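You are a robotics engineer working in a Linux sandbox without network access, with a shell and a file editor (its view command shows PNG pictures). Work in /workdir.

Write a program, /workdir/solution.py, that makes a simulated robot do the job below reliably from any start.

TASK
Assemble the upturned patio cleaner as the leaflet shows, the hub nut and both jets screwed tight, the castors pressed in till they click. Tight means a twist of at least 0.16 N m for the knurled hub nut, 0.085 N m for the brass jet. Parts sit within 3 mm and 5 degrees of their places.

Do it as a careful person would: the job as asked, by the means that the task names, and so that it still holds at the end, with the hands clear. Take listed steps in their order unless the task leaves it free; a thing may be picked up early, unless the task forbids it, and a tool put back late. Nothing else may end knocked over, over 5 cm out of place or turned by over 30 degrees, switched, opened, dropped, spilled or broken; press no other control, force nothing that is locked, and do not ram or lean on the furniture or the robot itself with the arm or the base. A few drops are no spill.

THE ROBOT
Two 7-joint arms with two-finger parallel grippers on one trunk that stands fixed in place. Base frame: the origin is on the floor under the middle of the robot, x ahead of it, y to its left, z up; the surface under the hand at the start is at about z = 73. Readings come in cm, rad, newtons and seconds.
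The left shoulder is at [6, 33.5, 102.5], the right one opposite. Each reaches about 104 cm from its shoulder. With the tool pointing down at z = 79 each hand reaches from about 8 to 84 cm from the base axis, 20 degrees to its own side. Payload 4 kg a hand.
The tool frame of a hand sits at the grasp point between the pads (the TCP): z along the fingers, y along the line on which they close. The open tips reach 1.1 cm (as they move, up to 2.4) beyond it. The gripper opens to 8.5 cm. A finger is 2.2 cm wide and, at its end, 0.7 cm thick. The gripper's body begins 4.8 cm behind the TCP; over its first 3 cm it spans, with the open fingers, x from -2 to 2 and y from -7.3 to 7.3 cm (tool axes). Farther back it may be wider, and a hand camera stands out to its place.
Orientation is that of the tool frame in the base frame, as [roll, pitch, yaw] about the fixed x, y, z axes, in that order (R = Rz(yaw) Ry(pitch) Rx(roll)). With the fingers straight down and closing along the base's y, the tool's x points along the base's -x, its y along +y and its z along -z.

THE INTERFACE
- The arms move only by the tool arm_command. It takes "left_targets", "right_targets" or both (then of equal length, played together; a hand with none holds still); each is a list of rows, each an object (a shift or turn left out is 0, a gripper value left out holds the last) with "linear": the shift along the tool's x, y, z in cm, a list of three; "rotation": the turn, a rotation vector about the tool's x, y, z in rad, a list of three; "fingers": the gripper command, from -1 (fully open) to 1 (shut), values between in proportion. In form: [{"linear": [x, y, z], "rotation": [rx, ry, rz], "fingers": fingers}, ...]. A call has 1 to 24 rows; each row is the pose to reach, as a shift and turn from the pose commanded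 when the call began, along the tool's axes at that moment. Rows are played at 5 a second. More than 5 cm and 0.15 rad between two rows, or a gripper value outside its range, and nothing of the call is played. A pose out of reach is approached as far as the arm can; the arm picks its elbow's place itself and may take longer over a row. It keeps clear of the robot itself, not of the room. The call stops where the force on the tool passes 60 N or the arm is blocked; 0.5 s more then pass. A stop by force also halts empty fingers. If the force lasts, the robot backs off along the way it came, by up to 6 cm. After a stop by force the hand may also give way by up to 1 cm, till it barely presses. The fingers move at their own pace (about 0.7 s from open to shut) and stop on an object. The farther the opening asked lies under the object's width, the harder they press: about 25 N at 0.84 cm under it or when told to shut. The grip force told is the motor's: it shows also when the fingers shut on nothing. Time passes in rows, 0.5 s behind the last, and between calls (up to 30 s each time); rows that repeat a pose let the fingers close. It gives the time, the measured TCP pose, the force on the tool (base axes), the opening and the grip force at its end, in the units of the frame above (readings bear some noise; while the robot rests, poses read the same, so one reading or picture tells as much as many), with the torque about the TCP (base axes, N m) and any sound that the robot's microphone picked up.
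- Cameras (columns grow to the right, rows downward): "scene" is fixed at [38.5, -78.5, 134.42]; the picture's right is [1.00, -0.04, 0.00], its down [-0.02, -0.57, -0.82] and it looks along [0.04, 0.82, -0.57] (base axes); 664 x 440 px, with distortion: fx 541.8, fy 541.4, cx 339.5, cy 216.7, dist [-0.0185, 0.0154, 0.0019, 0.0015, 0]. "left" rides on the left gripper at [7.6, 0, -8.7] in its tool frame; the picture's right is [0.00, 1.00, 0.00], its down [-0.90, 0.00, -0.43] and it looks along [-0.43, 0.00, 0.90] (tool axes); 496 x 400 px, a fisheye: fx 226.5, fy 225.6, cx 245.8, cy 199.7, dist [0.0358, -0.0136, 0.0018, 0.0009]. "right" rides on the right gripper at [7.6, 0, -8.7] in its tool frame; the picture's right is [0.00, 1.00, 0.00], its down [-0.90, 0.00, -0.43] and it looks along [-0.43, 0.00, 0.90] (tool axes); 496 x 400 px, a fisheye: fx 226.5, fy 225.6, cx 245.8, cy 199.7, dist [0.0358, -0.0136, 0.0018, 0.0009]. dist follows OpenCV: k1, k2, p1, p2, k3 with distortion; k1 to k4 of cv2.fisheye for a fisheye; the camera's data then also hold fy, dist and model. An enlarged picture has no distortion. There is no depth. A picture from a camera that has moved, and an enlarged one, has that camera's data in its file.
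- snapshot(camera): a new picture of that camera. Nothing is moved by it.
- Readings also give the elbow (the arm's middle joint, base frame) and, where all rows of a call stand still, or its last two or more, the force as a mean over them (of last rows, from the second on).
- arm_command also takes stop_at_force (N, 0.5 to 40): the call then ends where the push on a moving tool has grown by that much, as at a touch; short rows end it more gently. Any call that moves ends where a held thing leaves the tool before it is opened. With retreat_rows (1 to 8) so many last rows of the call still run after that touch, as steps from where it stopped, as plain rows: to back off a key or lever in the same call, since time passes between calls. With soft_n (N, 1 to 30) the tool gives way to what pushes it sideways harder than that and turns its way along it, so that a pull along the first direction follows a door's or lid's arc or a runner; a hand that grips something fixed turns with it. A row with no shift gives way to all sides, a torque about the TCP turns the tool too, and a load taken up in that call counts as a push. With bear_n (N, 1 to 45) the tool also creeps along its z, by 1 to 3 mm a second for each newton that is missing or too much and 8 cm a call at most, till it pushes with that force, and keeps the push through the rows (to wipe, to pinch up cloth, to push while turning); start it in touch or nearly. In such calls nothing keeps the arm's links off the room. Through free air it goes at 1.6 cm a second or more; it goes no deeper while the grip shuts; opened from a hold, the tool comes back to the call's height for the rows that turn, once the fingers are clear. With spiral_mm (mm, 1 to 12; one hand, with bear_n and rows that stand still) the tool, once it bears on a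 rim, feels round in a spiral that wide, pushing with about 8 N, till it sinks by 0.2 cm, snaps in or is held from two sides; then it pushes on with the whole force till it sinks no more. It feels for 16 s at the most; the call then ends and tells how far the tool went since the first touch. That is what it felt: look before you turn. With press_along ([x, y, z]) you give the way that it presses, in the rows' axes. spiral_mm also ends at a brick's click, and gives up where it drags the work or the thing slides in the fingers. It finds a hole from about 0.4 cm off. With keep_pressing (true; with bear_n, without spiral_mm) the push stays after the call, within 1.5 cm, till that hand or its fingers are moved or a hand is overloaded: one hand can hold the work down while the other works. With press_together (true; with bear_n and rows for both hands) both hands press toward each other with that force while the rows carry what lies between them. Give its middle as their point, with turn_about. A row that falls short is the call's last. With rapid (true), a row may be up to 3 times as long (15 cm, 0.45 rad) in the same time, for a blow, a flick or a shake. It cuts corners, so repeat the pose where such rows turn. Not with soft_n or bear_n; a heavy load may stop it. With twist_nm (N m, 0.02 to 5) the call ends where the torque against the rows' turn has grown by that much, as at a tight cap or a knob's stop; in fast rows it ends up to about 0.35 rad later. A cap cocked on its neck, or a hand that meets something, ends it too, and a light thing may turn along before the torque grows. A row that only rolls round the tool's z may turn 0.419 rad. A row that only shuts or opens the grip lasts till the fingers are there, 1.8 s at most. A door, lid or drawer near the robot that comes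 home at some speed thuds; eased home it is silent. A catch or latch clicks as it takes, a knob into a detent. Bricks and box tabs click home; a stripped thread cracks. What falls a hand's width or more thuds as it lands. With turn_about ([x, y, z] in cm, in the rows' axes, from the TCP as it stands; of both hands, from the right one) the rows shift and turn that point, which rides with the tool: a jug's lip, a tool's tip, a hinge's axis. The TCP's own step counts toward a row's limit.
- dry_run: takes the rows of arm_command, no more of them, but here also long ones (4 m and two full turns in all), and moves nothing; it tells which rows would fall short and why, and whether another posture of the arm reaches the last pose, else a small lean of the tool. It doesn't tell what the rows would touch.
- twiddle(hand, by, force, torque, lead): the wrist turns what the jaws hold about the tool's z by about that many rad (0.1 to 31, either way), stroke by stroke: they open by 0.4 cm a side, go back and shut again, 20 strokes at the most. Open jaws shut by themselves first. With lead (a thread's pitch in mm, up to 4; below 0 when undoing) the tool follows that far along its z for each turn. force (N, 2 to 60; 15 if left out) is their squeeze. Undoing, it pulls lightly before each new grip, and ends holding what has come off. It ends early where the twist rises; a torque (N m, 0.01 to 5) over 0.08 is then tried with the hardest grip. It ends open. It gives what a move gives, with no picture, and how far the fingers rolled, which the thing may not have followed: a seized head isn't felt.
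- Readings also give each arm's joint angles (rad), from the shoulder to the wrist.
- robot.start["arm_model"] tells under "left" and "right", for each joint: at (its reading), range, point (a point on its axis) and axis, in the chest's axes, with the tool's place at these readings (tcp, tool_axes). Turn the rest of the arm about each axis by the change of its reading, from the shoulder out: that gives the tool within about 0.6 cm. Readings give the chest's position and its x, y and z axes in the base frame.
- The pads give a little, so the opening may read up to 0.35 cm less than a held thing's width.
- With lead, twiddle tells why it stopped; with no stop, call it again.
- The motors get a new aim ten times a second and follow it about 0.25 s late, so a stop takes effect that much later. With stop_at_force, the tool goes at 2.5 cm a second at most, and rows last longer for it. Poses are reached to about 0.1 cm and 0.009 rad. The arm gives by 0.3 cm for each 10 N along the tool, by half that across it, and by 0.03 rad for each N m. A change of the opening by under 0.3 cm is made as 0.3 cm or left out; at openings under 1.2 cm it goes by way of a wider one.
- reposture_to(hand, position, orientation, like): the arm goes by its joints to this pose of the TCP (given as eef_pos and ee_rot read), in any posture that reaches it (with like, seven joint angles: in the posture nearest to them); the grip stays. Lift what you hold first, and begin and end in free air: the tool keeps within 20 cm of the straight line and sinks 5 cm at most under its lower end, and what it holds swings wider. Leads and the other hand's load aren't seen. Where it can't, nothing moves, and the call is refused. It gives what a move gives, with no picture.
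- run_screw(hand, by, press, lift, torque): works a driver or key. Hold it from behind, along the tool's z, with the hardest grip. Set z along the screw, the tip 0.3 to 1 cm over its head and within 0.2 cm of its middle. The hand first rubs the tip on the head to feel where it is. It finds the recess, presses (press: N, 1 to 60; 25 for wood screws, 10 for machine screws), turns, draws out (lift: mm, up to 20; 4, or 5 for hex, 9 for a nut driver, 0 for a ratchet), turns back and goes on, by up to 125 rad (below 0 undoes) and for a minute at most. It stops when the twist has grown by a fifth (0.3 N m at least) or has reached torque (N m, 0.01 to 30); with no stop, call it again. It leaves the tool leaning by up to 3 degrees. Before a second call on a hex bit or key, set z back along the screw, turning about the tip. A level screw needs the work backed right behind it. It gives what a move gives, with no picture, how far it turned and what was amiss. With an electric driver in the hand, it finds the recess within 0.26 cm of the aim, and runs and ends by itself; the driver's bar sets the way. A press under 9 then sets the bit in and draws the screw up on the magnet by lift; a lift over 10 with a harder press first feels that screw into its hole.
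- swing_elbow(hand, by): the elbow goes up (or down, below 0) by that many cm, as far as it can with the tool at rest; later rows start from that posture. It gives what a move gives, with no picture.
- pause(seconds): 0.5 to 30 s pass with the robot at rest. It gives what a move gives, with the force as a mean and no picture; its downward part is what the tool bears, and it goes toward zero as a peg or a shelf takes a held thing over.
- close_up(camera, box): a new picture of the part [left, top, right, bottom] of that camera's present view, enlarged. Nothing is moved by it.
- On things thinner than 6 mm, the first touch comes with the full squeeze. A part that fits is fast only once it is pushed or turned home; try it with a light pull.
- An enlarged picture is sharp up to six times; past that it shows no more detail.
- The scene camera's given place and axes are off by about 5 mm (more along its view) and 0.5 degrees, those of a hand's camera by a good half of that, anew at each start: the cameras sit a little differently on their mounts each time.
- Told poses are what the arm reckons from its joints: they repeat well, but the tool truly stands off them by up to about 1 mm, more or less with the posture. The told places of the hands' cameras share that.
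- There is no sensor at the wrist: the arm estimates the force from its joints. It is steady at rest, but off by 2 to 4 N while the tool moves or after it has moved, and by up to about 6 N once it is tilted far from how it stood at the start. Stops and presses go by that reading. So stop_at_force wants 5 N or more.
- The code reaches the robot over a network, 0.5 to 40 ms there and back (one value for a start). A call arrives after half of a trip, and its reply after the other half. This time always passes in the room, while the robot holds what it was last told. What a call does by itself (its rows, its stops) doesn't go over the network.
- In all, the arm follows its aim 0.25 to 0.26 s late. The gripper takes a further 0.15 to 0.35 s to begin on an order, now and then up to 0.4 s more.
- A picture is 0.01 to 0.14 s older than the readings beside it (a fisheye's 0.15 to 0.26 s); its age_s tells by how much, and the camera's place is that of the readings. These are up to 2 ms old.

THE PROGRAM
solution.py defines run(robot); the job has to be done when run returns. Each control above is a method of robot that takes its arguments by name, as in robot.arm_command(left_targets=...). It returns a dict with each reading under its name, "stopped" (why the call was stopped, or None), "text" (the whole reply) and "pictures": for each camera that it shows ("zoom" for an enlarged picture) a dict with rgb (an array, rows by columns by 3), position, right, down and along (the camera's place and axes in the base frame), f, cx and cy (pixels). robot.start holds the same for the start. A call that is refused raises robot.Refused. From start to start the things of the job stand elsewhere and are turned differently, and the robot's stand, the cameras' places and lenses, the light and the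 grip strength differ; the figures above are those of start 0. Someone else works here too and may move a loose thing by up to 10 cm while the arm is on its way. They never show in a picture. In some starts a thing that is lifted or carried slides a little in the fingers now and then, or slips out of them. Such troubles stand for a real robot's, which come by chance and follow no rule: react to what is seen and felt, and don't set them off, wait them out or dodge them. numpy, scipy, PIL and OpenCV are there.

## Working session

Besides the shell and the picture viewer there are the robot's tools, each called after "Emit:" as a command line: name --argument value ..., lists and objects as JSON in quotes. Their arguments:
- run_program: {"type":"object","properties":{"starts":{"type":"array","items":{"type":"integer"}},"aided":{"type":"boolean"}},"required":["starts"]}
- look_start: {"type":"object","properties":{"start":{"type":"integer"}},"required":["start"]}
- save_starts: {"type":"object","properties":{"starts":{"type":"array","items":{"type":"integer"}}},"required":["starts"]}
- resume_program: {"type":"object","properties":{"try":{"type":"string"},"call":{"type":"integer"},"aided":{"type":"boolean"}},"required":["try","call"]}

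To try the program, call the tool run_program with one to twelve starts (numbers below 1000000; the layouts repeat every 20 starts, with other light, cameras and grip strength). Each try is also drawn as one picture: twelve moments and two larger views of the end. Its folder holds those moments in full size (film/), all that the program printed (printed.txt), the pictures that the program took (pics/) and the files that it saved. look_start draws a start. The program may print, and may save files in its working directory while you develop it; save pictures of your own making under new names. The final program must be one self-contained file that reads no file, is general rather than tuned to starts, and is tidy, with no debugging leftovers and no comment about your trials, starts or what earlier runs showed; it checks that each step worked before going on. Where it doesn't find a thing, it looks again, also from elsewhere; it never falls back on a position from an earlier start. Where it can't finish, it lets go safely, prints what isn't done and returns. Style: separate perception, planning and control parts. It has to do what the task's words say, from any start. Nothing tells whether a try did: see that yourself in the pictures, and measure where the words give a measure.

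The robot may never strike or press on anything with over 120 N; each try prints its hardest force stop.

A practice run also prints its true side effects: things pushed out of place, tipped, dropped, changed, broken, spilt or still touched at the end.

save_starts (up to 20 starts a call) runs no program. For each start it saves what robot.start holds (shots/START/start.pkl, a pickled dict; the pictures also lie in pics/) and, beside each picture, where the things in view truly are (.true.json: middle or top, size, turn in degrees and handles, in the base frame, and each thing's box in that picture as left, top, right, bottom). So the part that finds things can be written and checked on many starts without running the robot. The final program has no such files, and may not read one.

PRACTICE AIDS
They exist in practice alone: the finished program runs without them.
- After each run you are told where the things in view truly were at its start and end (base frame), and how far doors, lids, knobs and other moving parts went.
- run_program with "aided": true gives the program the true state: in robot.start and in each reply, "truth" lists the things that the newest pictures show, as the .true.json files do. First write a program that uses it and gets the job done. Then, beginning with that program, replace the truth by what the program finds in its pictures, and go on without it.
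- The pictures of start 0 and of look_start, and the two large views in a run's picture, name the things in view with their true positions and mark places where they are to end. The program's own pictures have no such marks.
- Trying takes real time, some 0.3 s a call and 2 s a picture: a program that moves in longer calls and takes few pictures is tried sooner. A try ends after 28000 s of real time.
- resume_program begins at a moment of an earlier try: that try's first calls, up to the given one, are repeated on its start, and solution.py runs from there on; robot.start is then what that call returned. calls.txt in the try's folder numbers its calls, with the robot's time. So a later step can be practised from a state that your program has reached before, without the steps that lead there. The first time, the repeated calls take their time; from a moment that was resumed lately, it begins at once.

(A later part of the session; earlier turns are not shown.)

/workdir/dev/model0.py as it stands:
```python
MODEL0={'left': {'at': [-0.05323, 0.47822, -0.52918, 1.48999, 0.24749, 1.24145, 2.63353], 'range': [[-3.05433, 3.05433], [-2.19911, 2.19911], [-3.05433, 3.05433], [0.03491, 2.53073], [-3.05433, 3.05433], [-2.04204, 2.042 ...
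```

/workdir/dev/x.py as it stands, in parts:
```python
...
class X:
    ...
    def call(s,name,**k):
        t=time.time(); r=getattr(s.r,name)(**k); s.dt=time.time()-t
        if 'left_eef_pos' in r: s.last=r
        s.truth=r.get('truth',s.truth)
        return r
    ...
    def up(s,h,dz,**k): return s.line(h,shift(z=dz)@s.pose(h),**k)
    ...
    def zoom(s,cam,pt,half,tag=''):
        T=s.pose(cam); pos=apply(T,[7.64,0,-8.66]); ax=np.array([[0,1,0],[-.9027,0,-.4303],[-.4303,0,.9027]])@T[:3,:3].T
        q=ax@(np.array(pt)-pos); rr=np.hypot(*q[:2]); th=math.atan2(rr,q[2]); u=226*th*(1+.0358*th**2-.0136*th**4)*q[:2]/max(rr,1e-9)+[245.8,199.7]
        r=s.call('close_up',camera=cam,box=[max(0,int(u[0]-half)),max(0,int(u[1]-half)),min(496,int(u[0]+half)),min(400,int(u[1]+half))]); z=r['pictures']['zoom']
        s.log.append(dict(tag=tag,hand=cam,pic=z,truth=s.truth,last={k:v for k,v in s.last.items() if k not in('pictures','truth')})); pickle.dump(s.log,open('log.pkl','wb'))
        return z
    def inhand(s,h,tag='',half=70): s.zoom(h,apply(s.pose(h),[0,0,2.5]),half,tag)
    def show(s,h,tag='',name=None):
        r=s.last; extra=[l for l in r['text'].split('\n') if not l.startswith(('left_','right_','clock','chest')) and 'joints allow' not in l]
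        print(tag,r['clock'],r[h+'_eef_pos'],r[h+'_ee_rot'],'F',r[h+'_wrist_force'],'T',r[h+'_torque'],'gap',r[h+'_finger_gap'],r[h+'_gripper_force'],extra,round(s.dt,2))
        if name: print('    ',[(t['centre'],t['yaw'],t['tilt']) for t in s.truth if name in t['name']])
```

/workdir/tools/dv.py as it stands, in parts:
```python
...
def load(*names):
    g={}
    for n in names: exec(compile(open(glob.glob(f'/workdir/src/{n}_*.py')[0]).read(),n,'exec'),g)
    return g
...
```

```bash
cd /workdir && cat src/d_vision.py src/f_kinematics.py dev/x.py && cat /tmp/e.py
```

```text
class View:
    """An enlarged picture from a hand's camera, with the fields that shapes are matched to."""

    def __init__(self, picture, mount=None, screens=()):
        self.rgb = np.asarray(picture["rgb"], np.float32)
        self.told = frame(picture["position"],
                          Rotation.from_matrix(np.c_[picture["right"], picture["down"], picture["along"]]).as_matrix())
        self.pose = self.told if mount is None else self.told @ mount
        self.focal = picture["f"]
        self.centre = np.array([picture["cx"], picture["cy"]])
        self.screens = list(screens)
        self.fields = {}

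    @property
    def eye(self):
        return self.pose[:3, 3]

    def project(self, points):
        local = apply(inverse(self.pose), points)
        return self.focal * local[..., :2] / np.maximum(local[..., 2:], 0.5) + self.centre

    def at_height(self, pixels, z):
        """Where the rays of these pixels meet a level plane."""
        flat = (np.asarray(pixels, float) - self.centre) / self.focal
        rays = np.concatenate([flat, np.ones_like(flat[..., :1])], -1) @ self.pose[:3, :3].T
        return self.eye + rays * (z - self.eye[2]) / np.minimum(rays[..., 2:], -1e-3)

    def scale(self, point):
        """Pixels for each centimetre at a point."""
        return self.focal / max(np.dot(point - self.eye, self.pose[:3, 2]), 1.0)

    def shows(self, pixels, border=3):
        rows, columns = self.rgb.shape[:2]
        return ((pixels >= border) & (pixels < (columns - border, rows - border))).all(-1)

    def field(self, blur):
        """Thin edges of like weight, as vectors at twice the angle of their normals."""
        if not self.fields:
            self.fields[0] = edge_field(self.rgb)
        blur = 0.8 * 1.3 ** max(0, round(math.log(blur / 0.8, 1.3)))
        if blur not in self.fields:
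            self.fields[blur] = cv2.GaussianBlur(self.fields[0], (0, 0), blur) * (2.5 * blur)
        return self.fields[blur]


def sample(image, pixels):
    """The image's values between its pixels; zero outside it."""
    grid = np.asarray(pixels, np.float32).reshape(-1, 2)
    padded = np.concatenate([grid, np.zeros((-len(grid) % 1024, 2), np.float32)]).reshape(-1, 1024, 2)
    values = cv2.remap(image, padded, None, cv2.INTER_LINEAR)
    return values.reshape(-1, *image.shape[2:])[:len(grid)].reshape(*pixels.shape[:-1], *image.shape[2:])


def edge_field(rgb):
    image = np.log(cv2.GaussianBlur(rgb, (0, 0), 0.9) + 25)
    across, downward = cv2.Scharr(image, -1, 1, 0) / 32, cv2.Scharr(image, -1, 0, 1) / 32
    doubled = np.dstack([(across ** 2 - downward ** 2).mean(2), (2 * across * downward).mean(2)])
    energy = np.hypot(doubled[..., 0], doubled[..., 1])
    angle = 0.5 * np.arctan2(doubled[..., 1], doubled[..., 0])
    step = np.dstack([np.cos(angle), np.sin(angle)])
    grid = np.dstack(np.indices(energy.shape, np.float32)[::-1])
    ahead, behind = (cv2.remap(energy, grid + sign * step, None, cv2.INTER_LINEAR) for sign in (1, -1))
    crest = (energy >= ahead) & (energy > behind)
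    floor = max(8 * np.median(energy), 0.012 ** 2)
    return (doubled * (crest / (energy + floor))[..., None]).astype(np.float32)


def visible_edges(shape, pose, view, spacing, screens=()):
    """The shape's edge points and directions, in its own frame, that the view can show."""
    eye = apply(inverse(pose), view.eye)
    points, tangents = shape.edges(eye, spacing)
    kept = view.shows(view.project(apply(pose, points)))
    points, tangents = points[kept], tangents[kept]
    for other, place in [(shape, pose), *screens, *view.screens]:
        if len(points):
            back = inverse(place)
            kept = ~other.hides(apply(back @ pose, points), apply(back, view.eye))
            points, tangents = points[kept], tangents[kept]
    return points, tangents


def image_edges(view, pose, points, tangents):
    """Pixels, normals and doubled normals of edge points, and how much of their length shows."""
    pixels = view.project(apply(pose, points))
    along = (view.project(apply(pose, points + 0.01 * tangents)) - pixels) * 100
    weight = np.minimum(np.linalg.norm(along, axis=1) / view.scale(pose[:3, 3]), 1.0)
    normal = unit(along)[:, ::-1] * (1, -1)
    return pixels, normal, np.c_[normal[:, 0] ** 2 - normal[:, 1] ** 2, 2 * normal.prod(1)], weight


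def edge_offsets(view, pose, points, tangents, reach):
    """For each edge point: how far the picture's edges draw it, in pixels, and how strongly."""
    pixels, normal, doubled, weight = image_edges(view, pose, points, tangents)
    reach = max(reach * view.scale(pose[:3, 3]), 1.0)
    offsets = np.linspace(-2.5, 2.5, 17) * reach
    found = sample(view.field(reach / 4), pixels[:, None] + offsets[:, None] * normal[:, None])
    pull = np.maximum((found * doubled[:, None]).sum(2), 0) ** 2 * np.exp(-0.5 * (offsets / reach) ** 2)
    total = pull.sum(1)
    return normal, pull @ offsets / (total + 1e-6), weight * total / (total + 0.5)


def edge_equations(view, pose, points, tangents, reach):
    """Weighted rows that tie a small step of the pose to the offsets seen, in cm."""
    normal, offsets, weight = edge_offsets(view, pose, points, tangents, reach)
    world = apply(pose, points)
    local = apply(inverse(view.pose), world)
    slope = np.c_[normal, -(normal * local[:, :2]).sum(1) / local[:, 2]] @ view.pose[:3, :3].T
    root = np.sqrt(weight)
    return (np.c_[slope, np.cross(world - pose[:3, 3], slope)] * root[:, None],
            offsets * local[:, 2] / view.focal * root)


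def match(shape, pose, views, screens=(), spacing=0.12):
    """The share of the shape's visible edges that the pictures show in their places."""
    found = total = 0.0
    for view in views:
        points, tangents = visible_edges(shape, pose, view, spacing, screens)
        if len(points):
            pixels, _, doubled, weight = image_edges(view, pose, points, tangents)
            blur = max(1.0, 0.025 * view.scale(pose[:3, 3]))
            found += np.clip((sample(view.field(blur), pixels) * doubled).sum(1), -0.2, 0.8) @ weight / 0.8
            total += weight.sum()
    return found / (total + 5)


def refine(shape, pose, views, stiffness, reaches, screens=(), spacing=0.12, anchor=None):
    """Draw the pose to the pictures' edges. Stiffness (6 x 6) holds it to the anchor."""
    anchor = pose if anchor is None else anchor
    for reach in reaches:
        seen = [(view, *visible_edges(shape, pose, view, spacing, screens)) for view in views]
        seen = [entry for entry in seen if len(entry[1])]
        for _ in range(6 if seen else 0):
            rows, offsets = (np.concatenate(part) for part in
                             zip(*(edge_equations(view, pose, *edges, reach) for view, *edges in seen)))
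            trust = 1 / (4 * reach) ** 2
            normal = trust * rows.T @ rows
            step = np.linalg.solve(normal + stiffness,
                                   trust * rows.T @ offsets - stiffness @ difference(pose, anchor))
            pose = nudged(pose, 1.3 * step)
    return pose


def held_to(position, angles, axes=None):
    """The stiffness for these doubts of position and angle along the given axes."""
    stiffness = np.diag(1 / np.r_[position, angles] ** 2)
    if axes is None:
        return stiffness
    both = np.kron(np.eye(2), axes[:3, :3])
    return both @ stiffness @ both.T


class Kinematics:
    """One arm's joints. All methods work on many postures at once."""

    def __init__(self, model, chest, side):
        self.at = np.array(model["at"])
        self.limits = np.array(model["range"])
        self.points = apply(chest, model["point"])
        self.axes = unit(np.array(model["axis"])) @ chest[:3, :3].T
        self.tool = chest @ frame(model["tcp"], Rotation.from_matrix(np.transpose(model["tool_axes"])).as_matrix())
        self.easy = np.array([0.0, 0.6, -0.45, 1.6, 0.3, 1.1, 0.0])

    def forward(self, joints):
        """The tool's poses, and a point on each joint's axis with that axis."""
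        count = len(joints)
        axes, origin = np.tile(np.eye(3), (count, 1, 1)), np.zeros((count, 3))
        points, directions = np.empty((count, 7, 3)), np.empty((count, 7, 3))
        for joint, (point, axis) in enumerate(zip(self.points, self.axes)):
            points[:, joint], directions[:, joint] = axes @ point + origin, axes @ axis
            angle = (joints[:, joint] - self.at[joint])[:, None, None]
            cross = np.cross(np.eye(3), axis)
            axes = axes @ (np.eye(3) + np.sin(angle) * cross + (1 - np.cos(angle)) * (cross @ cross))
            origin = points[:, joint] - axes @ point
        poses = np.tile(np.eye(4), (count, 1, 1))
        poses[:, :3, :3], poses[:, :3, 3] = axes @ self.tool[:3, :3], axes @ self.tool[:3, 3] + origin
        return poses, points, directions

    def margin(self, joints):
        """How far the joint nearest its end is from it."""
        return np.minimum(joints - self.limits[:, 0], self.limits[:, 1] - joints).min(-1)

    def solve(self, targets, start=None):
        """Postures for these poses, and the joints' margins (below 0 where out of reach).

        With a start they are the postures nearest to it, else easy ones with the elbow up.
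        """
        targets = np.asarray(targets)
        joints = np.tile(self.easy, (len(targets), 1)) if start is None else start + np.zeros((len(targets), 1))
        rounds = 36 if start is None else 10
        for remaining in range(rounds, 0, -1):
            poses, points, axes = self.forward(joints)
            error = np.c_[(targets[:, :3, 3] - poses[:, :3, 3]) / 30,
                          Rotation.from_matrix(targets[:, :3, :3] @ poses[:, :3, :3].transpose(0, 2, 1)).as_rotvec()]
            slopes = np.concatenate([np.cross(axes, poses[:, None, :3, 3] - points) / 30, axes], 2)
            drift = np.zeros_like(joints)
            if start is None:
                drift[:, 6] = (error[:, 3:] * axes[:, 6]).sum(1)
                if remaining > 4:
                    squeeze = (np.maximum(self.limits[:, 0] + 0.5 - joints, 0)
                               - np.maximum(joints - self.limits[:, 1] + 0.5, 0))
                    drift += 0.9 * squeeze + (self.easy - joints) * (0, 0.1, 0.2, 0, 0.05, 0, 0)
            remainder = error - np.einsum("nj,njk->nk", drift, slopes)
            gram = slopes.transpose(0, 2, 1) @ slopes + 1e-3 * np.eye(6)
            step = drift + (slopes @ np.linalg.solve(gram, remainder[..., None]))[..., 0]
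            joints[:, :6] += step[:, :6] / np.maximum(1, abs(step[:, :6]).max(1, keepdims=True) / 0.35)
            joints[:, 6] += step[:, 6]
            if start is None:
                joints[:, 6] = wrap(joints[:, 6])
        return joints, np.where(np.linalg.norm(error, axis=1) < 0.01, self.margin(joints), -1.0)


import time,pickle
def tool(position,yaw=0.,tilt=0.): return shift(*position)@turn(z=yaw)@frame(axes=np.diag([-1.,1,-1]))@turn(y=tilt)
def tipz(gap): return np.interp(gap,[0,1.05,2.1,3.25,4.25,5.9,8.5],[2.38,2.41,2.4,2.3,2.2,1.88,1.1])
class X:
    def __init__(s,robot,model):
        s.r=robot; s.last=robot.start; s.truth=robot.start.get('truth',[]); s.log=[]
        s.k={h:Kinematics(model[h],shift(0,0,102.48),1) for h in ('left','right')}
    def pose(s,h): return frame(s.last[h+'_eef_pos'],Rotation.from_euler('xyz',s.last[h+'_ee_rot']).as_matrix())
    def call(s,name,**k):
        t=time.time(); r=getattr(s.r,name)(**k); s.dt=time.time()-t
        if 'left_eef_pos' in r: s.last=r
        s.truth=r.get('truth',s.truth)
        return r
    def go(s,h,T):
        q,m=s.k[h].solve([T]); q0=np.array(s.last[h+'_joint angles'])
        n=math.ceil(abs(q[0]-q0)[:6].max()/.7+1e-6)
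        for i in range(1,n+1):
            qi=q0+(q[0]-q0)*i/n; Ti=T if i==n else s.k[h].forward(qi[None])[0][0]
            r=s.call('reposture_to',hand=h,position=Ti[:3,3].tolist(),orientation=Rotation.from_matrix(Ti[:3,:3]).as_euler('xyz').tolist(),like=qi.tolist())
        print('go',h,'margin',m.round(2),'err',difference(s.pose(h),T).round(3),'dq',(np.array(r[h+'_joint angles'])-q[0]).round(2),r['clock'],round(s.dt,2),r['stopped'])
    def line(s,h,T,step=3.,rstep=.12,hold=0,f=None,**k):
        while True:
            D=inverse(s.pose(h))@T; d=D[:3,3]; w=rotation_vector(D)
            n=max(1,math.ceil(max(np.linalg.norm(d)/step,np.linalg.norm(w)/rstep))); m=min(n,24-hold)
            rows=[dict(linear=(d*i/n).tolist(),rotation=(w*i/n).tolist()) for i in range(1,m+1)]
            rows+=[dict(rows[-1]) for _ in range(hold)]
            if f is not None:
                for x in rows: x['fingers']=f
            r=s.call('arm_command',**{h+'_targets':rows},**k)
            if m==n or r['stopped']: return r
    def up(s,h,dz,**k): return s.line(h,shift(z=dz)@s.pose(h),**k)
    def fine(s,h,T):
        for i in range(3):
            s.line(h,T,hold=1); e=difference(s.pose(h),T)
            if abs(e[:3]).max()<.025 and abs(e[3:]).max()<.003: break
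        print(' fine',i,e.round(3))
    def grip(s,h,gap,n=1):
        return s.call('arm_command',**{h+'_targets':[dict(fingers=float(np.clip(1-gap/4.25,-1,1)))]*n})
    def zoom(s,cam,pt,half,tag=''):
        T=s.pose(cam); pos=apply(T,[7.64,0,-8.66]); ax=np.array([[0,1,0],[-.9027,0,-.4303],[-.4303,0,.9027]])@T[:3,:3].T
        q=ax@(np.array(pt)-pos); rr=np.hypot(*q[:2]); th=math.atan2(rr,q[2]); u=226*th*(1+.0358*th**2-.0136*th**4)*q[:2]/max(rr,1e-9)+[245.8,199.7]
        r=s.call('close_up',camera=cam,box=[max(0,int(u[0]-half)),max(0,int(u[1]-half)),min(496,int(u[0]+half)),min(400,int(u[1]+half))]); z=r['pictures']['zoom']
        s.log.append(dict(tag=tag,hand=cam,pic=z,truth=s.truth,last={k:v for k,v in s.last.items() if k not in('pictures','truth')})); pickle.dump(s.log,open('log.pkl','wb'))
        return z
    def inhand(s,h,tag='',half=70): s.zoom(h,apply(s.pose(h),[0,0,2.5]),half,tag)
    def show(s,h,tag='',name=None):
        r=s.last; extra=[l for l in r['text'].split('\n') if not l.startswith(('left_','right_','clock','chest')) and 'joints allow' not in l]
        print(tag,r['clock'],r[h+'_eef_pos'],r[h+'_ee_rot'],'F',r[h+'_wrist_force'],'T',r[h+'_torque'],'gap',r[h+'_finger_gap'],r[h+'_gripper_force'],extra,round(s.dt,2))
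        if name: print('    ',[(t['centre'],t['yaw'],t['tilt']) for t in s.truth if name in t['name']])
def run(robot):
    x=X(robot,MODEL0); h='left'; D=np.array([41.22,3.2,73])
    x.go('right',tool([35,-42,100],-.8))
    for name,P,w,tz,seat in ('bearing',[60.4,9.12],3.2,.68,1.1),('collar',[34.24,20.88],2.8,.15,2.4):
        x.go(h,tool([*P,86],0)); x.grip(h,w+1.6)
        x.fine(h,tool([*P,73+tz+tipz(w)],0)); x.show(h,'at',name)
        x.grip(h,0); x.show(h,'shut',name); x.up(h,10); x.inhand(h,name); x.show(h,'lifted',name)
        x.go(h,tool([*D[:2],84],0)); x.fine(h,tool([*D[:2],73+5.8+tz+tipz(w)],0)); x.inhand(h,name); x.show(h,'over',name)
        x.line(h,tool([*D[:2],73+seat+tz+tipz(w)-.3],0),step=.25,stop_at_force=6); x.inhand(h,name); x.show(h,'down',name)
        print('expected',73+seat+tz+tipz(w))
        for F in (10,20,30):
            x.call('arm_command',**{h+'_targets':[{}]*8},bear_n=F); x.inhand(h,name); x.show(h,'bear%d'%F,name)
        x.grip(h,w+1); x.up(h,8); x.zoom(h,D+[0,0,3],45,name); x.show(h,'left',name)
    name='bar'; P=[46.96,21.4]; w=2.3; tz=.25; y0=math.radians(-1.9); y1=math.radians(98.1)
    x.go(h,tool([*P,86],y0)); x.grip(h,w+1.6); x.fine(h,tool([*P,73+tz+tipz(w)],y0)); x.grip(h,0); x.show(h,'shut',name); x.up(h,10); x.inhand(h,name)
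    x.go(h,tool([*D[:2],85],y1)); x.fine(h,tool([*D[:2],73+6+tz+tipz(w)],y1)); x.inhand(h,name); x.show(h,'over',name)
    x.line(h,tool([*D[:2],73+3.2+tz+tipz(w)-.3],y1),step=.2,stop_at_force=6); x.inhand(h,name); x.show(h,'down',name); print('expected',73+3.2+tz+tipz(w))
    for F in (10,20):
        x.call('arm_command',**{h+'_targets':[{}]*8},bear_n=F); x.inhand(h,name); x.show(h,'bear%d'%F,name)
    x.grip(h,w+1); x.up(h,8); x.zoom(h,D+[0,0,3],45,name); x.show(h,'left',name)
    name='nut'; P=[38.13,27.34]; w=2.8; tz=.3; y0=2.2
    x.go(h,tool([*P,86],y0)); x.grip(h,w+1.6); x.fine(h,tool([*P,73+tz+tipz(w)],y0)); x.grip(h,0); x.show(h,'shut',name); x.up(h,10); x.inhand(h,name)
    x.go(h,tool([*D[:2],85],y0)); x.fine(h,tool([*D[:2],73+6+tz+tipz(w)],y0)); x.inhand(h,name); x.show(h,'over',name)
    x.line(h,tool([*D[:2],73+4.4+tz+tipz(w)-.3],y0),step=.1,stop_at_force=5); x.inhand(h,name); x.show(h,'down',name); print('expected when home',73+4.4+tz+tipz(w))
    for i in range(3):
        x.call('twiddle',hand=h,by=12.,lead=1.25,torque=.22); x.inhand(h,name); x.show(h,'twiddle',name)
```

```bash
cd /workdir && cat tools/dv.py tools/sheet.py tools/mont.py tools/lay.py dev/measure.py; tail -30 runs/006_start0/printed.txt | cut -c1-400; python3 -c "
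import json
print(json.dumps(json.load(open('shots/0/pics/000_scene.true.json')))[:6000])" 2>&1 | cut -c1-6000; ls shots/0 shots/0/pics
```

```text
import pickle,glob,sys,time
def load(*names):
    g={}
    for n in names: exec(compile(open(glob.glob(f'/workdir/src/{n}_*.py')[0]).read(),n,'exec'),g)
    return g
import numpy as np,cv2
def overlay(G,view,items,up=1,col=(0,255,255),sp=0.08):
    im=np.ascontiguousarray(np.clip(view.rgb,0,255).astype(np.uint8)[:,:,::-1])
    if up!=1: im=cv2.resize(im,None,fx=up,fy=up,interpolation=cv2.INTER_CUBIC)
    for it in items:
        sh,pose=it[:2]
        p,t=G['visible_edges'](sh,pose,view,sp,it[2] if len(it)>2 else ())
        for u in (view.project(G['apply'](pose,p))+.5)*up-.5: cv2.circle(im,(int(round(u[0])),int(round(u[1]))),0 if up<2 else 1,col,-1)
    return im
def sheet(ims,cols,out='/tmp/m.png',s=1.,labels=None):
    h=max(i.shape[0] for i in ims);w=max(i.shape[1] for i in ims);o=[]
    for k,i in enumerate(ims):
        z=np.zeros((h,w,3),np.uint8);z[:i.shape[0],:i.shape[1]]=i
        if s!=1: z=cv2.resize(z,None,fx=s,fy=s,interpolation=cv2.INTER_AREA)
        if labels: cv2.putText(z,str(labels[k]),(3,14),0,.45,(0,255,255))
        o.append(z)
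    while len(o)%cols:o.append(o[0]*0)
    cv2.imwrite(out,np.vstack([np.hstack(o[i:i+cols]) for i in range(0,len(o),cols)]))
import sys; sys.path.insert(0,'/workdir/tools')
from dv import *
L=pickle.load(open(sorted(glob.glob('/workdir/runs/*/log.pkl'))[-1] if len(sys.argv)<5 else sys.argv[4],'rb'))
idx=list(range(len(L))); idx=eval('idx['+sys.argv[3]+']') if len(sys.argv)>3 else idx
sheet([L[i]['pic']['rgb'][:,:,::-1] for i in idx],int(sys.argv[1]),s=float(sys.argv[2]),labels=[f"{i} {L[i]['tag']}" for i in idx])
import sys
from PIL import Image, ImageDraw
def mont(files,cols,out,scale=1.0):
    ims=[Image.open(f).convert('RGB') for f in files]
    ims=[i.resize((int(i.width*scale),int(i.height*scale)),Image.LANCZOS) for i in ims]
    w=max(i.width for i in ims);h=max(i.height for i in ims)
    rows=(len(ims)+cols-1)//cols
    W=Image.new('RGB',(w*cols,h*rows))
    d=ImageDraw.Draw(W)
    for k,i in enumerate(ims):
        W.paste(i,((k%cols)*w,(k//cols)*h)); d.text(((k%cols)*w+3,(k//cols)*h+3),'/'.join(files[k].split('/')[-3::2]),fill=(255,255,0))
    W.save(out)
if __name__=='__main__':
    mont(sys.argv[4:],int(sys.argv[2]),sys.argv[1],float(sys.argv[3]))
import json,glob,pickle
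def truth(s):
    T={}
    for f in glob.glob(f'/workdir/shots/{s}/pics/*.true.json'):
        for t in json.load(open(f))['things']:
            T[(t['name'],tuple(t['centre']))]=t
    return sorted(T.values(),key=lambda t:t['name'])
if __name__=='__main__':
  for s in range(20):
    d=pickle.load(open(f'shots/{s}/start.pkl','rb'))
    print('--',s,d['left_eef_pos'],d['right_eef_pos'],d['left_ee_rot'],d['chest position'],d['pictures']['scene']['position'], d['pictures']['left']['f'],d['pictures']['left']['rgb'].shape,d['pictures']['left']['model'])
    o=''
    for t in truth(s):
        if t['name'] in('patio cleaner deck','ball bearing','seal collar','spray bar','knurled hub nut','castor','brass jet','grease tin'):
            o+=f"{t['name'].split()[-1]} {t['centre']} y{t['yaw']:.0f} t{t['tilt']}; "
    print(o)
import sys; sys.path.insert(0,'/workdir/tools')
from dv import *
G=load('a','b','d'); globals().update({k:v for k,v in G.items() if not k.startswith('__')})
L=pickle.load(open('/workdir/runs/005_start0/log.pkl','rb'))
def fitall(build,par,free,pose,groups,mounts,reaches,pose_sig=(9,9,9,9,9,9),fit_mount=True,sp=.12,jit=.03,screens=()):
    """groups: list of (hand,[views]) each with own small shift."""
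    hands=list(mounts); J=np.zeros((len(groups),3)); par=dict(par); p0=pose; par0=dict(par)
    nf=len(free); n=6+nf+6*len(hands)+3*len(groups)
    for reach in reaches:
      for it in range(4):
        sh=build(par); shs=[build({**par,k:par[k]+1e-4}) for k in free]
        A=np.zeros((n,n)); b=np.zeros(n)
        for gi,(h,vs) in enumerate(groups):
            for v in vs:
                v.pose=shift(*J[gi])@v.told@mounts[h]
                eye=apply(inverse(pose),v.eye); P,T=sh.edges(eye,sp)
                k=v.shows(v.project(apply(pose,P)))
                for o,pl in [(sh,pose),*v.screens,*screens]:
                    k[k]&=~o.hides(apply(inverse(pl)@pose,P[k]),apply(inverse(pl),v.eye))
                if k.sum()<3: continue
                rows,off=edge_equations(v,pose,P[k],T[k],reach)
                R=np.zeros((len(off),n)); R[:,:6]=rows
                for j,s2 in enumerate(shs):
                    P2=s2.edges(eye,sp)[0]
                    if len(P2)==len(P): R[:,6+j]=(((P2-P)[k]/1e-4@pose[:3,:3].T)*rows[:,:3]).sum(1)
                o=6+nf+6*hands.index(h); Rt=v.told[:3,:3]
                R[:,o:o+3]=-rows[:,:3]@Rt; R[:,o+3:o+6]=-(rows[:,3:]+np.cross(pose[:3,3]-v.eye,rows[:,:3]))@Rt
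                o=6+nf+6*len(hands)+3*gi; R[:,o:o+3]=-rows[:,:3]
                w=1/(4*reach)**2; A+=w*R.T@R; b+=w*R.T@off
        sig=np.r_[pose_sig,[.15]*nf,([.3]*3+[.006]*3 if fit_mount else [1e-5]*6)*len(hands),[jit]*3*len(groups)]
        cur=np.r_[difference(pose,p0),[par[k]-par0[k] for k in free],np.concatenate([difference(mounts[h],np.eye(4))*fit_mount for h in hands]),J.ravel()]
        d=np.linalg.solve(A+np.diag(1/sig**2),b-cur/sig**2)*1.2
        pose=nudged(pose,d[:6])
        for j,k in enumerate(free): par[k]+=d[6+j]
        for j,h in enumerate(hands): mounts[h]=nudged(mounts[h],d[6+nf+6*j:12+nf+6*j])
        J+=d[6+nf+6*len(hands):].reshape(-1,3)
    return pose,par,J
def fingers(l):
    h=l['hand']; T=frame(l['last'][h+'_eef_pos'],Rotation.from_euler('xyz',l['last'][h+'_ee_rot']).as_matrix())
    return [(FING,T)]
FING=Shape(*[Prism(rectangle(1.25,1.2)+(0,s*5.35),-6,1.2) for s in (-1,1)])
def groups(tags,hand=None):
    out={}
    for i,l in enumerate(L):
        if l['tag'] in tags and (hand is None or l['hand']==hand):
            out.setdefault((l['hand'],l['last']['clock']),[]).append(View(l['pic'],None,fingers(l)))
    return [(k[0],v) for k,v in out.items()]
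go left margin [0.8] err [-0.03  -0.03   0.01   0.002  0.001 -0.001] dq [ 0.01 -0.    0.01 -0.   -0.01  0.    0.01] 72.0 2.07 None
 fine 2 [-0.05   0.05   0.017  0.002  0.001 -0.001]
over 75.0 [41.17, 3.25, 81.65] [-3.142, 0.002, -1.43] F [-1.0, -0.9, -2.6] T [0.11, -0.11, 0.03] gap 2.39 24.7 [] 0.47
     [([41.1, 3.3, 79.6], 98.0, 0)]
down 78.9 [41.29, 3.16, 78.94] [-3.142, 0.003, -1.43] F [-1.8, -0.9, 0.5] T [-0.03, -0.27, 0.01] gap 2.39 24.8 ["stopped in row 16 (left hand): the force on the tool changed by as much as was asked; the commanded pose now lies on the row's line, as far along as the tool got"] 0.63
     [([41.3, 3.2, 76.9], 98.0, 0)]
expected 78.83260869565218
bear10 81.1 [41.29, 3.15, 78.94] [-3.142, 0.003, -1.43] F [-3.5, 1.0, 8.6] T [0.06, -0.21, 0.01] gap 2.39 24.3 [] 0.48
     [([41.3, 3.2, 76.9], 98.0, 0)]
bear20 83.3 [41.29, 3.14, 78.93] [-3.142, 0.003, -1.43] F [-5.6, 3.1, 18.7] T [0.07, -0.14, 0.01] gap 2.39 25.0 [] 0.48
     [([41.3, 3.2, 76.9], 98.0, 0)]
left 86.0 [41.19, 3.18, 86.07] [-3.138, 0.0, -1.429] F [-0.4, -2.0, 0.0] T [0.17, 0.01, 0.11] gap 3.35 0.1 [] 0.4
     [([41.2, 3.2, 76.9], 98.0, 0)]
go left margin [0.38] err [-0.03   0.01  -0.05  -0.004 -0.002  0.001] dq [ 0.01 -0.    0.02  0.01 -0.01 -0.01  0.02] 88.4 0.44 None
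 fine 2 [ 0.03  -0.02   0.081 -0.     0.     0.005]
shut 94.1 [38.15, 27.33, 75.71] [-3.142, 0.0, -0.937] F [0.2, 0.2, -1.1] T [0.04, -0.07, -0.01] gap 2.79 25.1 [] 0.27
     [([38.2, 27.3, 73.8], -142.0, 0)]
go left margin [0.8] err [ 0.03  -0.01  -0.05  -0.    -0.001 -0.004] dq [ 0.    0.    0.    0.   -0.   -0.    0.01] 97.8 0.76 None
 fine 2 [ 0.02   0.01  -0.029  0.008 -0.001 -0.004]
over 100.8 [41.24, 3.21, 81.61] [-3.136, 0.006, -0.946] F [-0.9, 0.4, -0.4] T [-0.22, 0.05, 0.15] gap 2.79 25.0 [] 0.43
     [([41.3, 3.2, 79.7], -142.0, 0)]
down 103.0 [41.22, 3.19, 81.0] [-3.136, 0.006, -0.946] F [-0.7, 1.2, 2.0] T [-0.16, 0.09, 0.08] gap 2.79 25.0 ["stopped in row 8 (left hand): the force on the tool changed by as much as was asked; the commanded pose now lies on the row's line, as far along as the tool got"] 0.57
     [([41.2, 3.1, 79.0], -142.0, 0)]
expected when home 80.0391304347826
twiddle 151.9 [41.28, 3.18, 80.77] [3.133, 0.0, 2.77] F [-2.8, 0.4, -0.6] T [-0.16, -0.4, 0.19] gap 4.25 0.0 ['fingers rolled: 12.008', 'strokes: 5'] 0.59
     [([41.3, 3.1, 78.8], -109.0, 0)]
twiddle 210.8 [41.3, 3.17, 80.53] [3.133, 0.008, -2.955] F [-1.7, -0.1, -0.8] T [0.07, -0.2, 0.12] gap 4.25 0.0 ['fingers rolled: 12.008', 'strokes: 5'] 0.64
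     [([41.3, 3.1, 78.6], -75.0, 0)]
twiddle 269.9 [41.26, 3.17, 80.33] [-3.14, 0.019, -2.389] F [-1.3, 0.5, 1.1] T [-0.08, -0.27, 0.1] gap 4.19 0.0 ['fingers rolled: 12.008', 'strokes: 5'] 0.66
     [([41.2, 3.1, 78.3], -39.0, 0)]
{"time_s": 0.0, "things": [{"name": "patio cleaner deck", "centre": [41.2, 3.1, 75.9], "size": [22.5, 22.5, 5.8], "yaw": 98.0, "tilt": 0, "foot_top_z": [73.0, 78.8], "box": [269, 178, 404, 277]}, {"name": "ball bearing", "centre": [60.4, 9.0, 73.6], "size": [3.2, 3.2, 1.3], "yaw": 40.0, "tilt": 0, "foot_top_z": [73.0, 74.3], "box": [420, 204, 437, 218]}, {"name": "seal collar", "centre": [34.2, 20.8, 73.4], "size": [2.8, 2.8, 0.8], "yaw": 63.0, "tilt": 0, "foot_top_z": [73.0, 73.8], "box": [290, 180, 303, 187]}, {"name": "spray bar", "centre": [47.0, 21.3, 73.6], "size": [17.6, 2.4, 1.2], "yaw": -2.0, "tilt": 0, "foot_top_z": [73.0, 74.2], "box": [315, 176, 397, 186]}, {"name": "knurled hub nut", "centre": [38.1, 27.3, 73.7], "size": [2.8, 2.8, 1.5], "yaw": -142.0, "tilt": 0, "foot_top_z": [73.0, 74.5], "box": [309, 162, 321, 174]}, {"name": "castor", "centre": [30.7, -19.6, 74.0], "size": [3.4, 2.2, 5.8], "yaw": -117.0, "tilt": 92, "foot_top_z": [72.6, 75.4], "box": [251, 311, 289, 330]}, {"name": "castor", "centre": [62.2, -30.5, 74.0], "size": [3.4, 2.2, 5.8], "yaw": 167.0, "tilt": 92, "foot_top_z": [72.6, 75.4], "box": [480, 352, 506, 389]}, {"name": "castor", "centre": [59.3, -17.4, 74.1], "size": [3.4, 2.2, 5.8], "yaw": 159.0, "tilt": 95, "foot_top_z": [72.7, 75.4], "box": [442, 291, 462, 318]}, {"name": "castor", "centre": [42.2, -26.0, 74.0], "size": [3.4, 2.2, 5.8], "yaw": 144.0, "tilt": 92, "foot_top_z": [72.6, 75.4], "box": [337, 336, 361, 368]}, {"name": "brass jet", "centre": [60.4, -10.6, 73.8], "size": [1.8, 1.6, 2.0], "yaw": 171.0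, "tilt": 90, "foot_top_z": [73.0, 74.6], "box": [444, 271, 454, 282]}, {"name": "brass jet", "centre": [60.0, -2.6, 73.8], "size": [1.8, 1.6, 2.0], "yaw": 112.0, "tilt": 90, "foot_top_z": [73.0, 74.6], "box": [431, 242, 444, 252]}, {"name": "grease tin", "centre": [53.5, 32.3, 73.8], "size": [5.0, 5.0, 1.7], "yaw": -75.0, "tilt": 0, "foot_top_z": [73.0, 74.7], "box": [370, 147, 392, 164]}, {"name": "cup seal", "centre": [49.8, -33.8, 73.4], "size": [2.8, 2.8, 0.8], "yaw": -90.0, "tilt": 0, "foot_top_z": [73.0, 73.8], "box": [396, 387, 418, 408]}, {"name": "hollow dowel", "centre": [56.5, -34.0, 73.6], "size": [1.5, 1.5, 1.2], "yaw": -90.0, "tilt": 0, "foot_top_z": [73.0, 74.2], "box": [451, 389, 463, 403]}, {"name": "cup seal", "centre": [42.9, -34.1, 73.4], "size": [2.8, 2.8, 0.8], "yaw": -90.0, "tilt": 0, "foot_top_z": [73.0, 73.8], "box": [345, 391, 366, 412]}, {"name": "brown mailer right inner wall", "centre": [38.7, 33.7, 73.1], "handles": [[38.7, 31.7, 73.1]], "moves": "turns", "axis": [-1.0, 0.0, 0.0], "pivot": [38.7, 36.4, 73.1], "now": -0.0, "shut_open": [90.0, 0.0], "box": [299, 150, 335, 163]}]}
shots/0:
pics
start.pkl

shots/0/pics:
000_left.json
000_left.png
000_left.true.json
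000_right.json
000_right.png
000_right.true.json
000_scene.json
000_scene.png
000_scene.true.json
```

View /workdir/start0/pics/000_scene.png

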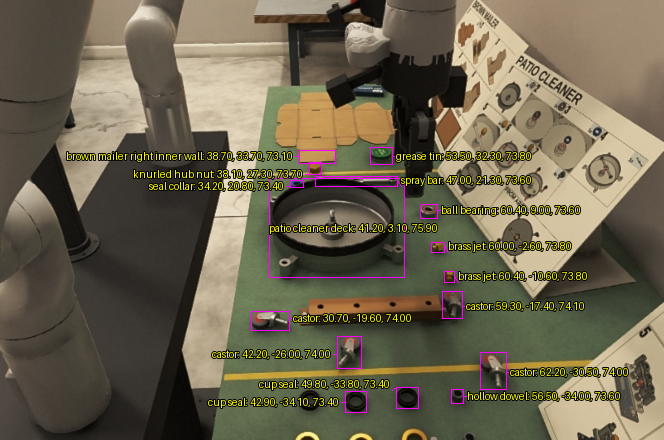

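```bash
cd /workdir && cat > /tmp/e.py <<'EOF'
def run(robot):
    x=X(robot,MODEL0); h='left'; D=np.array([41.22,3.2,73]); name='nut'
    for i in range(3):
        r=x.call('twiddle',hand=h,by=12.,lead=1.25,torque=.22); x.inhand(h,name); x.show(h,'twiddle',name)
        print([(t['name'],t['centre'],t['yaw'],t['tilt']) for t in x.truth if 'deck' in t['name'] or 'bar' in t['name']])
        print({k:v for k,v in r.items() if k not in('pictures','truth','text') and not k.startswith(('left','right'))})
    x.up(h,8); x.zoom(h,D+[0,0,3],45,name)
EOF
cat src/a_*.py src/f_*.py dev/x.py dev/model0.py /tmp/e.py > solution.py; tail -5 runs/006_start0/calls.txt
```

```text
88 151.9 s close_up
89 210.8 s twiddle
90 210.8 s close_up
91 269.9 s twiddle
92 269.9 s close_up
```

Emit:
resume_program --try "006_start0" --call 92 --aided true

```text
start 0: the program ran to its end; ended at 320 s after 8 calls; force stops 0; side effects: none; picture: runs/007_start0/film.png
truly, at the start (base frame, cm): patio cleaner deck middle [41.2, 3.1, 75.9], turned 98.0 degrees; ball bearing middle [60.4, 9.0, 73.6], turned 40.0 degrees; seal collar middle [34.2, 20.8, 73.4], turned 63.0 degrees; spray bar middle [47.0, 21.3, 73.6], turned -2.0 degrees; knurled hub nut middle [38.1, 27.3, 73.7], turned -142.0 degrees; castor middle [30.7, -19.6, 74.0], turned -117.0 degrees; castor middle [62.2, -30.5, 74.0], turned 167.0 degrees; castor middle [59.3, -17.4, 74.1], turned 159.0 degrees; castor middle [42.2, -26.0, 74.0], turned 144.0 degrees; brass jet middle [60.4, -10.6, 73.8], turned 171.0 degrees; brass jet middle [60.0, -2.6, 73.8], turned 112.0 degrees; grease tin middle [53.5, 32.3, 73.8], turned -75.0 degrees; cup seal middle [49.8, -33.8, 73.4], turned -90.0 degrees;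 hollow dowel middle [56.5, -34.0, 73.6], turned -90.0 degrees; cup seal middle [42.9, -34.1, 73.4], turned -90.0 degrees; brown mailer right inner wall middle [38.7, 33.7, 73.1], turned to -0.0 degrees (shut 90.0, open 0.0)
truly, at the end (base frame, cm): patio cleaner deck middle [41.3, 3.1, 75.9], turned 98.0 degrees; ball bearing middle [41.3, 3.1, 74.8], turned 40.0 degrees; seal collar middle [41.3, 3.2, 75.9], turned 63.0 degrees; spray bar middle [41.3, 3.2, 76.9], turned 98.0 degrees; knurled hub nut middle [41.3, 3.1, 78.3], turned -140.0 degrees; castor middle [30.7, -19.6, 74.0], turned -117.0 degrees; castor middle [62.2, -30.5, 74.0], turned 167.0 degrees; castor middle [59.3, -17.4, 74.1], turned 159.0 degrees; castor middle [42.2, -26.0, 74.0], turned 144.0 degrees; brass jet middle [60.4, -10.6, 73.8], turned 171.0 degrees; brass jet middle [60.0, -2.6, 73.8], turned 112.0 degrees; seal retainer middle [36.5, -40.2, 73.5], turned -90.0 degrees; seal retainer middle [43.1, -40.7, 73.5], turned -90.0 degrees; cup seal middle [36.8, -33.6, 73.4], turned -90.0 degrees; alloy pump head middle [36.0, -57.0, 75.5], turned -90.0 degrees; cup seal middle [42.9, -34.1, 73.4], turned -90.0 degrees
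truly, parts that move: brown mailer right inner wall turns from 90 (shut) to 0 (open) degrees: -0 at the start, -0 to -0 on the way, -0 at the end; brown mailer right wall top turns from 90 (shut) to 0 (open) degrees: -0 at the start, -0 to -0 on the way, -0 at the end; brown mailer right outer wall turns from 90 (shut) to 0 (open) degrees: -0 at the start, -0 to -0 on the way, -0 at the end; brown mailer right front ear turns from 90 (shut) to 0 (open) degrees: -0 at the start, -0 to -0 on the way, -0 at the end; brown mailer right back ear turns from 90 (shut) to 0 (open) degrees: 0 at the start, 0 to 0 on the way, 0 at the end
twiddle 285.1 [41.25, 3.15, 80.27] [3.122, -0.004, 2.157] F [1.1, -1.4, -1.3] T [0.22, 0.12, -0.05] gap 4.19 0.1 ['fingers rolled: 1.274', 'strokes: 3', 'stopped: the twist at the wrist rose to the torque asked for'] 0.64
     [([41.2, 3.1, 78.3], -136.0, 0)]
[('patio cleaner deck', [41.2, 3.1, 75.9], 98.0, 0), ('spray bar', [41.3, 3.2, 76.9], 98.0, 0)]
{'stopped': 'the twist at the wrist rose to the torque asked for', 'clock': 285.1, 'chest position': [0.0, 0.01, 102.48], 'chest axes': [[1.0, 0.0, 0.0], [0.0, 1.0, 0.0], [0.0, 0.0, 1.0]], 'fingers rolled': 1.274, 'strokes': 3}
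twiddle 306.2 [41.25, 3.15, 80.3] [-3.127, 0.007, -1.035] F [-0.1, 1.6, -0.3] T [-0.3, -0.02, 0.14] gap 4.19 0.1 ['fingers rolled: 0.035', 'strokes: 2', 'stopped: the twist at the wrist rose to the torque asked for'] 0.63
     [([41.3, 3.1, 78.3], -138.0, 0)]
[('patio cleaner deck', [41.3, 3.1, 75.9], 98.0, 0), ('spray bar', [41.3, 3.2, 76.9], 98.0, 0)]
{'stopped': 'the twist at the wrist rose to the torque asked for', 'clock': 306.2, 'chest position': [0.0, 0.01, 102.48], 'chest axes': [[1.0, 0.0, 0.0], [0.0, 1.0, 0.0], [0.0, 0.0, 1.0]], 'fingers rolled': 0.035, 'strokes': 2}
twiddle 318.6 [41.24, 3.2, 80.3] [-3.133, 0.007, -1.077] F [-0.1, -0.1, 0.8] T [-0.01, -0.12, 0.07] gap 4.19 0.1 ['fingers rolled: 0.035', 'strokes: 2', 'stopped: the twist at the wrist rose to the torque asked for'] 0.46
     [([41.3, 3.1, 78.3], -140.0, 0)]
[('patio cleaner deck', [41.3, 3.1, 75.9], 98.0, 0), ('spray bar', [41.3, 3.2, 76.9], 98.0, 0)]
{'stopped': 'the twist at the wrist rose to the torque asked for', 'clock': 318.6, 'chest position': [0.0, 0.01, 102.48], 'chest axes': [[1.0, 0.0, 0.0], [0.0, 1.0, 0.0], [0.0, 0.0, 1.0]], 'fingers rolled': 0.035, 'strokes': 2}
```

```bash
cd /workdir && cat > /tmp/e.py <<'EOF'
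def run(robot):
    x=X(robot,MODEL0); h='left'; D=np.array([41.22,3.2,73]); name='nut'
    for tq in (.06,.1,.13,.16,.16,.2,.2,.24,.24,.28,.28,.34,.34,.42,.42):
        r=x.call('twiddle',hand=h,by=3.,lead=1.25,torque=tq); x.inhand(h,name); x.show(h,'twiddle %.2f'%tq)
        print('     ',[(t['name'][-4:],t['centre'],t['yaw'],t['tilt']) for t in x.truth if 'deck' in t['name'] or 'bar' in t['name'] or 'nut' in t['name']])
    x.up(h,8); x.zoom(h,D+[0,0,3],45,name)
EOF
cat src/a_*.py src/f_*.py dev/x.py dev/model0.py /tmp/e.py > solution.py
```

```text
(no output)
```

Emit:
resume_program --try "006_start0" --call 92 --aided true

```text
start 0: the program ran to its end; ended at 549 s after 32 calls; force stops 0; side effects: none; picture: runs/008_start0/film.png
truly, at the start (base frame, cm): patio cleaner deck middle [41.2, 3.1, 75.9], turned 98.0 degrees; ball bearing middle [60.4, 9.0, 73.6], turned 40.0 degrees; seal collar middle [34.2, 20.8, 73.4], turned 63.0 degrees; spray bar middle [47.0, 21.3, 73.6], turned -2.0 degrees; knurled hub nut middle [38.1, 27.3, 73.7], turned -142.0 degrees; castor middle [30.7, -19.6, 74.0], turned -117.0 degrees; castor middle [62.2, -30.5, 74.0], turned 167.0 degrees; castor middle [59.3, -17.4, 74.1], turned 159.0 degrees; castor middle [42.2, -26.0, 74.0], turned 144.0 degrees; brass jet middle [60.4, -10.6, 73.8], turned 171.0 degrees; brass jet middle [60.0, -2.6, 73.8], turned 112.0 degrees; grease tin middle [53.5, 32.3, 73.8], turned -75.0 degrees; cup seal middle [49.8, -33.8, 73.4], turned -90.0 degrees; hollow dowel middle [56.5, -34.0, 73.6], turned -90.0 degrees; cup seal middle [42.9, -34.1, 73.4], turned -90.0 degrees; brown mailer right inner wall middle [38.7, 33.7, 73.1], turned to -0.0 degrees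 (shut 90.0, open 0.0)
truly, at the end (base frame, cm): patio cleaner deck middle [41.3, 3.1, 75.9], turned 97.0 degrees; ball bearing middle [41.3, 3.1, 74.8], turned 39.0 degrees; seal collar middle [41.3, 3.1, 75.9], turned 62.0 degrees; spray bar middle [41.3, 3.1, 76.9], turned 98.0 degrees; knurled hub nut middle [41.3, 3.1, 78.3], turned -143.0 degrees; castor middle [30.7, -19.6, 74.0], turned -117.0 degrees; castor middle [62.2, -30.5, 74.0], turned 167.0 degrees; castor middle [59.3, -17.4, 74.1], turned 159.0 degrees; castor middle [42.2, -26.0, 74.0], turned 144.0 degrees; brass jet middle [60.4, -10.6, 73.8], turned 171.0 degrees; brass jet middle [60.0, -2.6, 73.8], turned 112.0 degrees; seal retainer middle [36.5, -40.2, 73.5], turned -90.0 degrees; seal retainer middle [43.1, -40.7, 73.5], turned -90.0 degrees; cup seal middle [36.8, -33.6, 73.4], turned -90.0 degrees; alloy pump head middle [36.0, -57.0, 75.5], turned -90.0 degrees; cup seal middle [42.9, -34.1, 73.4], turned -90.0 degrees
truly, parts that move: brown mailer right inner wall turns from 90 (shut) to 0 (open) degrees: -0 at the start, -0 to -0 on the way, -0 at the end
gap 4.25 0.1 ['fingers rolled: 0.017', 'strokes: 2', 'stopped: the twist at the wrist rose to the torque asked for'] 0.48
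      [('deck', [41.3, 3.1, 75.9], 98.0, 0), (' bar', [41.3, 3.2, 76.9], 98.0, 0), (' nut', [41.3, 3.1, 78.3], -137.0, 0)]
twiddle 0.24 405.8 [41.29, 3.11, 80.38] [3.14, 0.009, -2.311] F [-0.5, 1.1, -0.5] T [-0.22, -0.12, 0.01] gap 4.25 0.1 ['fingers rolled: 0.035', 'strokes: 2', 'stopped: the twist at the wrist rose to the torque asked for'] 0.59
      [('deck', [41.3, 3.1, 75.9], 98.0, 0), (' bar', [41.3, 3.2, 76.9], 98.0, 0), (' nut', [41.3, 3.1, 78.3], -137.0, 0)]
twiddle 0.28 421.7 [41.33, 3.14, 80.37] [3.141, 0.007, -2.341] F [-0.3, -0.8, 0.6] T [0.1, -0.1, 0.19] gap 4.25 0.1 ['fingers rolled: 0.925', 'strokes: 2', 'stopped: the twist at the wrist rose to the torque asked for'] 0.45
      [('deck', [41.3, 3.1, 75.9], 98.0, 0), (' bar', [41.3, 3.2, 76.9], 98.0, 0), (' nut', [41.3, 3.1, 78.3], -142.0, 0)]
twiddle 0.28 438.1 [41.37, 3.15, 80.39] [3.138, 0.004, 3.077] F [-0.7, -0.4, 0.0] T [0.08, -0.21, 0.08] gap 4.19 0.0 ['fingers rolled: 0.75', 'strokes: 2', 'stopped: the twist at the wrist rose to the torque asked for'] 0.55
      [('deck', [41.3, 3.1, 75.9], 98.0, 0), (' bar', [41.3, 3.2, 76.9], 98.0, 0), (' nut', [41.3, 3.1, 78.3], -142.0, 0)]
twiddle 0.34 459.7 [41.25, 3.17, 80.42] [3.14, 0.007, 2.178] F [-0.8, 2.0, 1.0] T [-0.28, -0.19, 0.08] gap 4.25 0.1 ['fingers rolled: 3.002', 'strokes: 2'] 0.44
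      [('deck', [41.3, 3.1, 75.9], 98.0, 0), (' bar', [41.3, 3.2, 76.9], 98.0, 0), (' nut', [41.3, 3.1, 78.3], -143.0, 0)]
twiddle 0.34 496.9 [41.28, 3.17, 80.45] [-3.133, 0.016, 2.719] F [-0.6, -1.8, 0.0] T [0.31, -0.17, 0.04] gap 4.25 0.0 ['fingers rolled: 2.286', 'strokes: 4', 'stopped: it turns too hard, or the strokes slip, at about 0.30 N m'] 0.57
      [('deck', [41.3, 3.1, 75.9], 98.0, 0), (' bar', [41.3, 3.1, 76.9], 98.0, 0), (' nut', [41.3, 3.1, 78.3], -143.0, 0)]
twiddle 0.42 526.6 [41.33, 3.19, 80.49] [-3.126, 0.021, 2.878] F [1.1, 1.2, -0.9] T [-0.22, 0.07, 0.14] gap 4.25 0.0 ['fingers rolled: 3.002', 'strokes: 3'] 0.61
      [('deck', [41.3, 3.1, 75.9], 98.0, 0), (' bar', [41.3, 3.1, 76.9], 98.0, 0), (' nut', [41.3, 3.1, 78.3], -143.0, 0)]
twiddle 0.42 547.3 [41.29, 3.14, 80.51] [3.136, 0.03, 1.972] F [0.4, 2.6, -0.8] T [-0.37, -0.04, 0.22] gap 4.19 0.1 ['fingers rolled: 3.002', 'strokes: 2'] 0.43
      [('deck', [41.3, 3.1, 75.9], 97.0, 0), (' bar', [41.3, 3.1, 76.9], 98.0, 0), (' nut', [41.3, 3.1, 78.3], -143.0, 0)]
```

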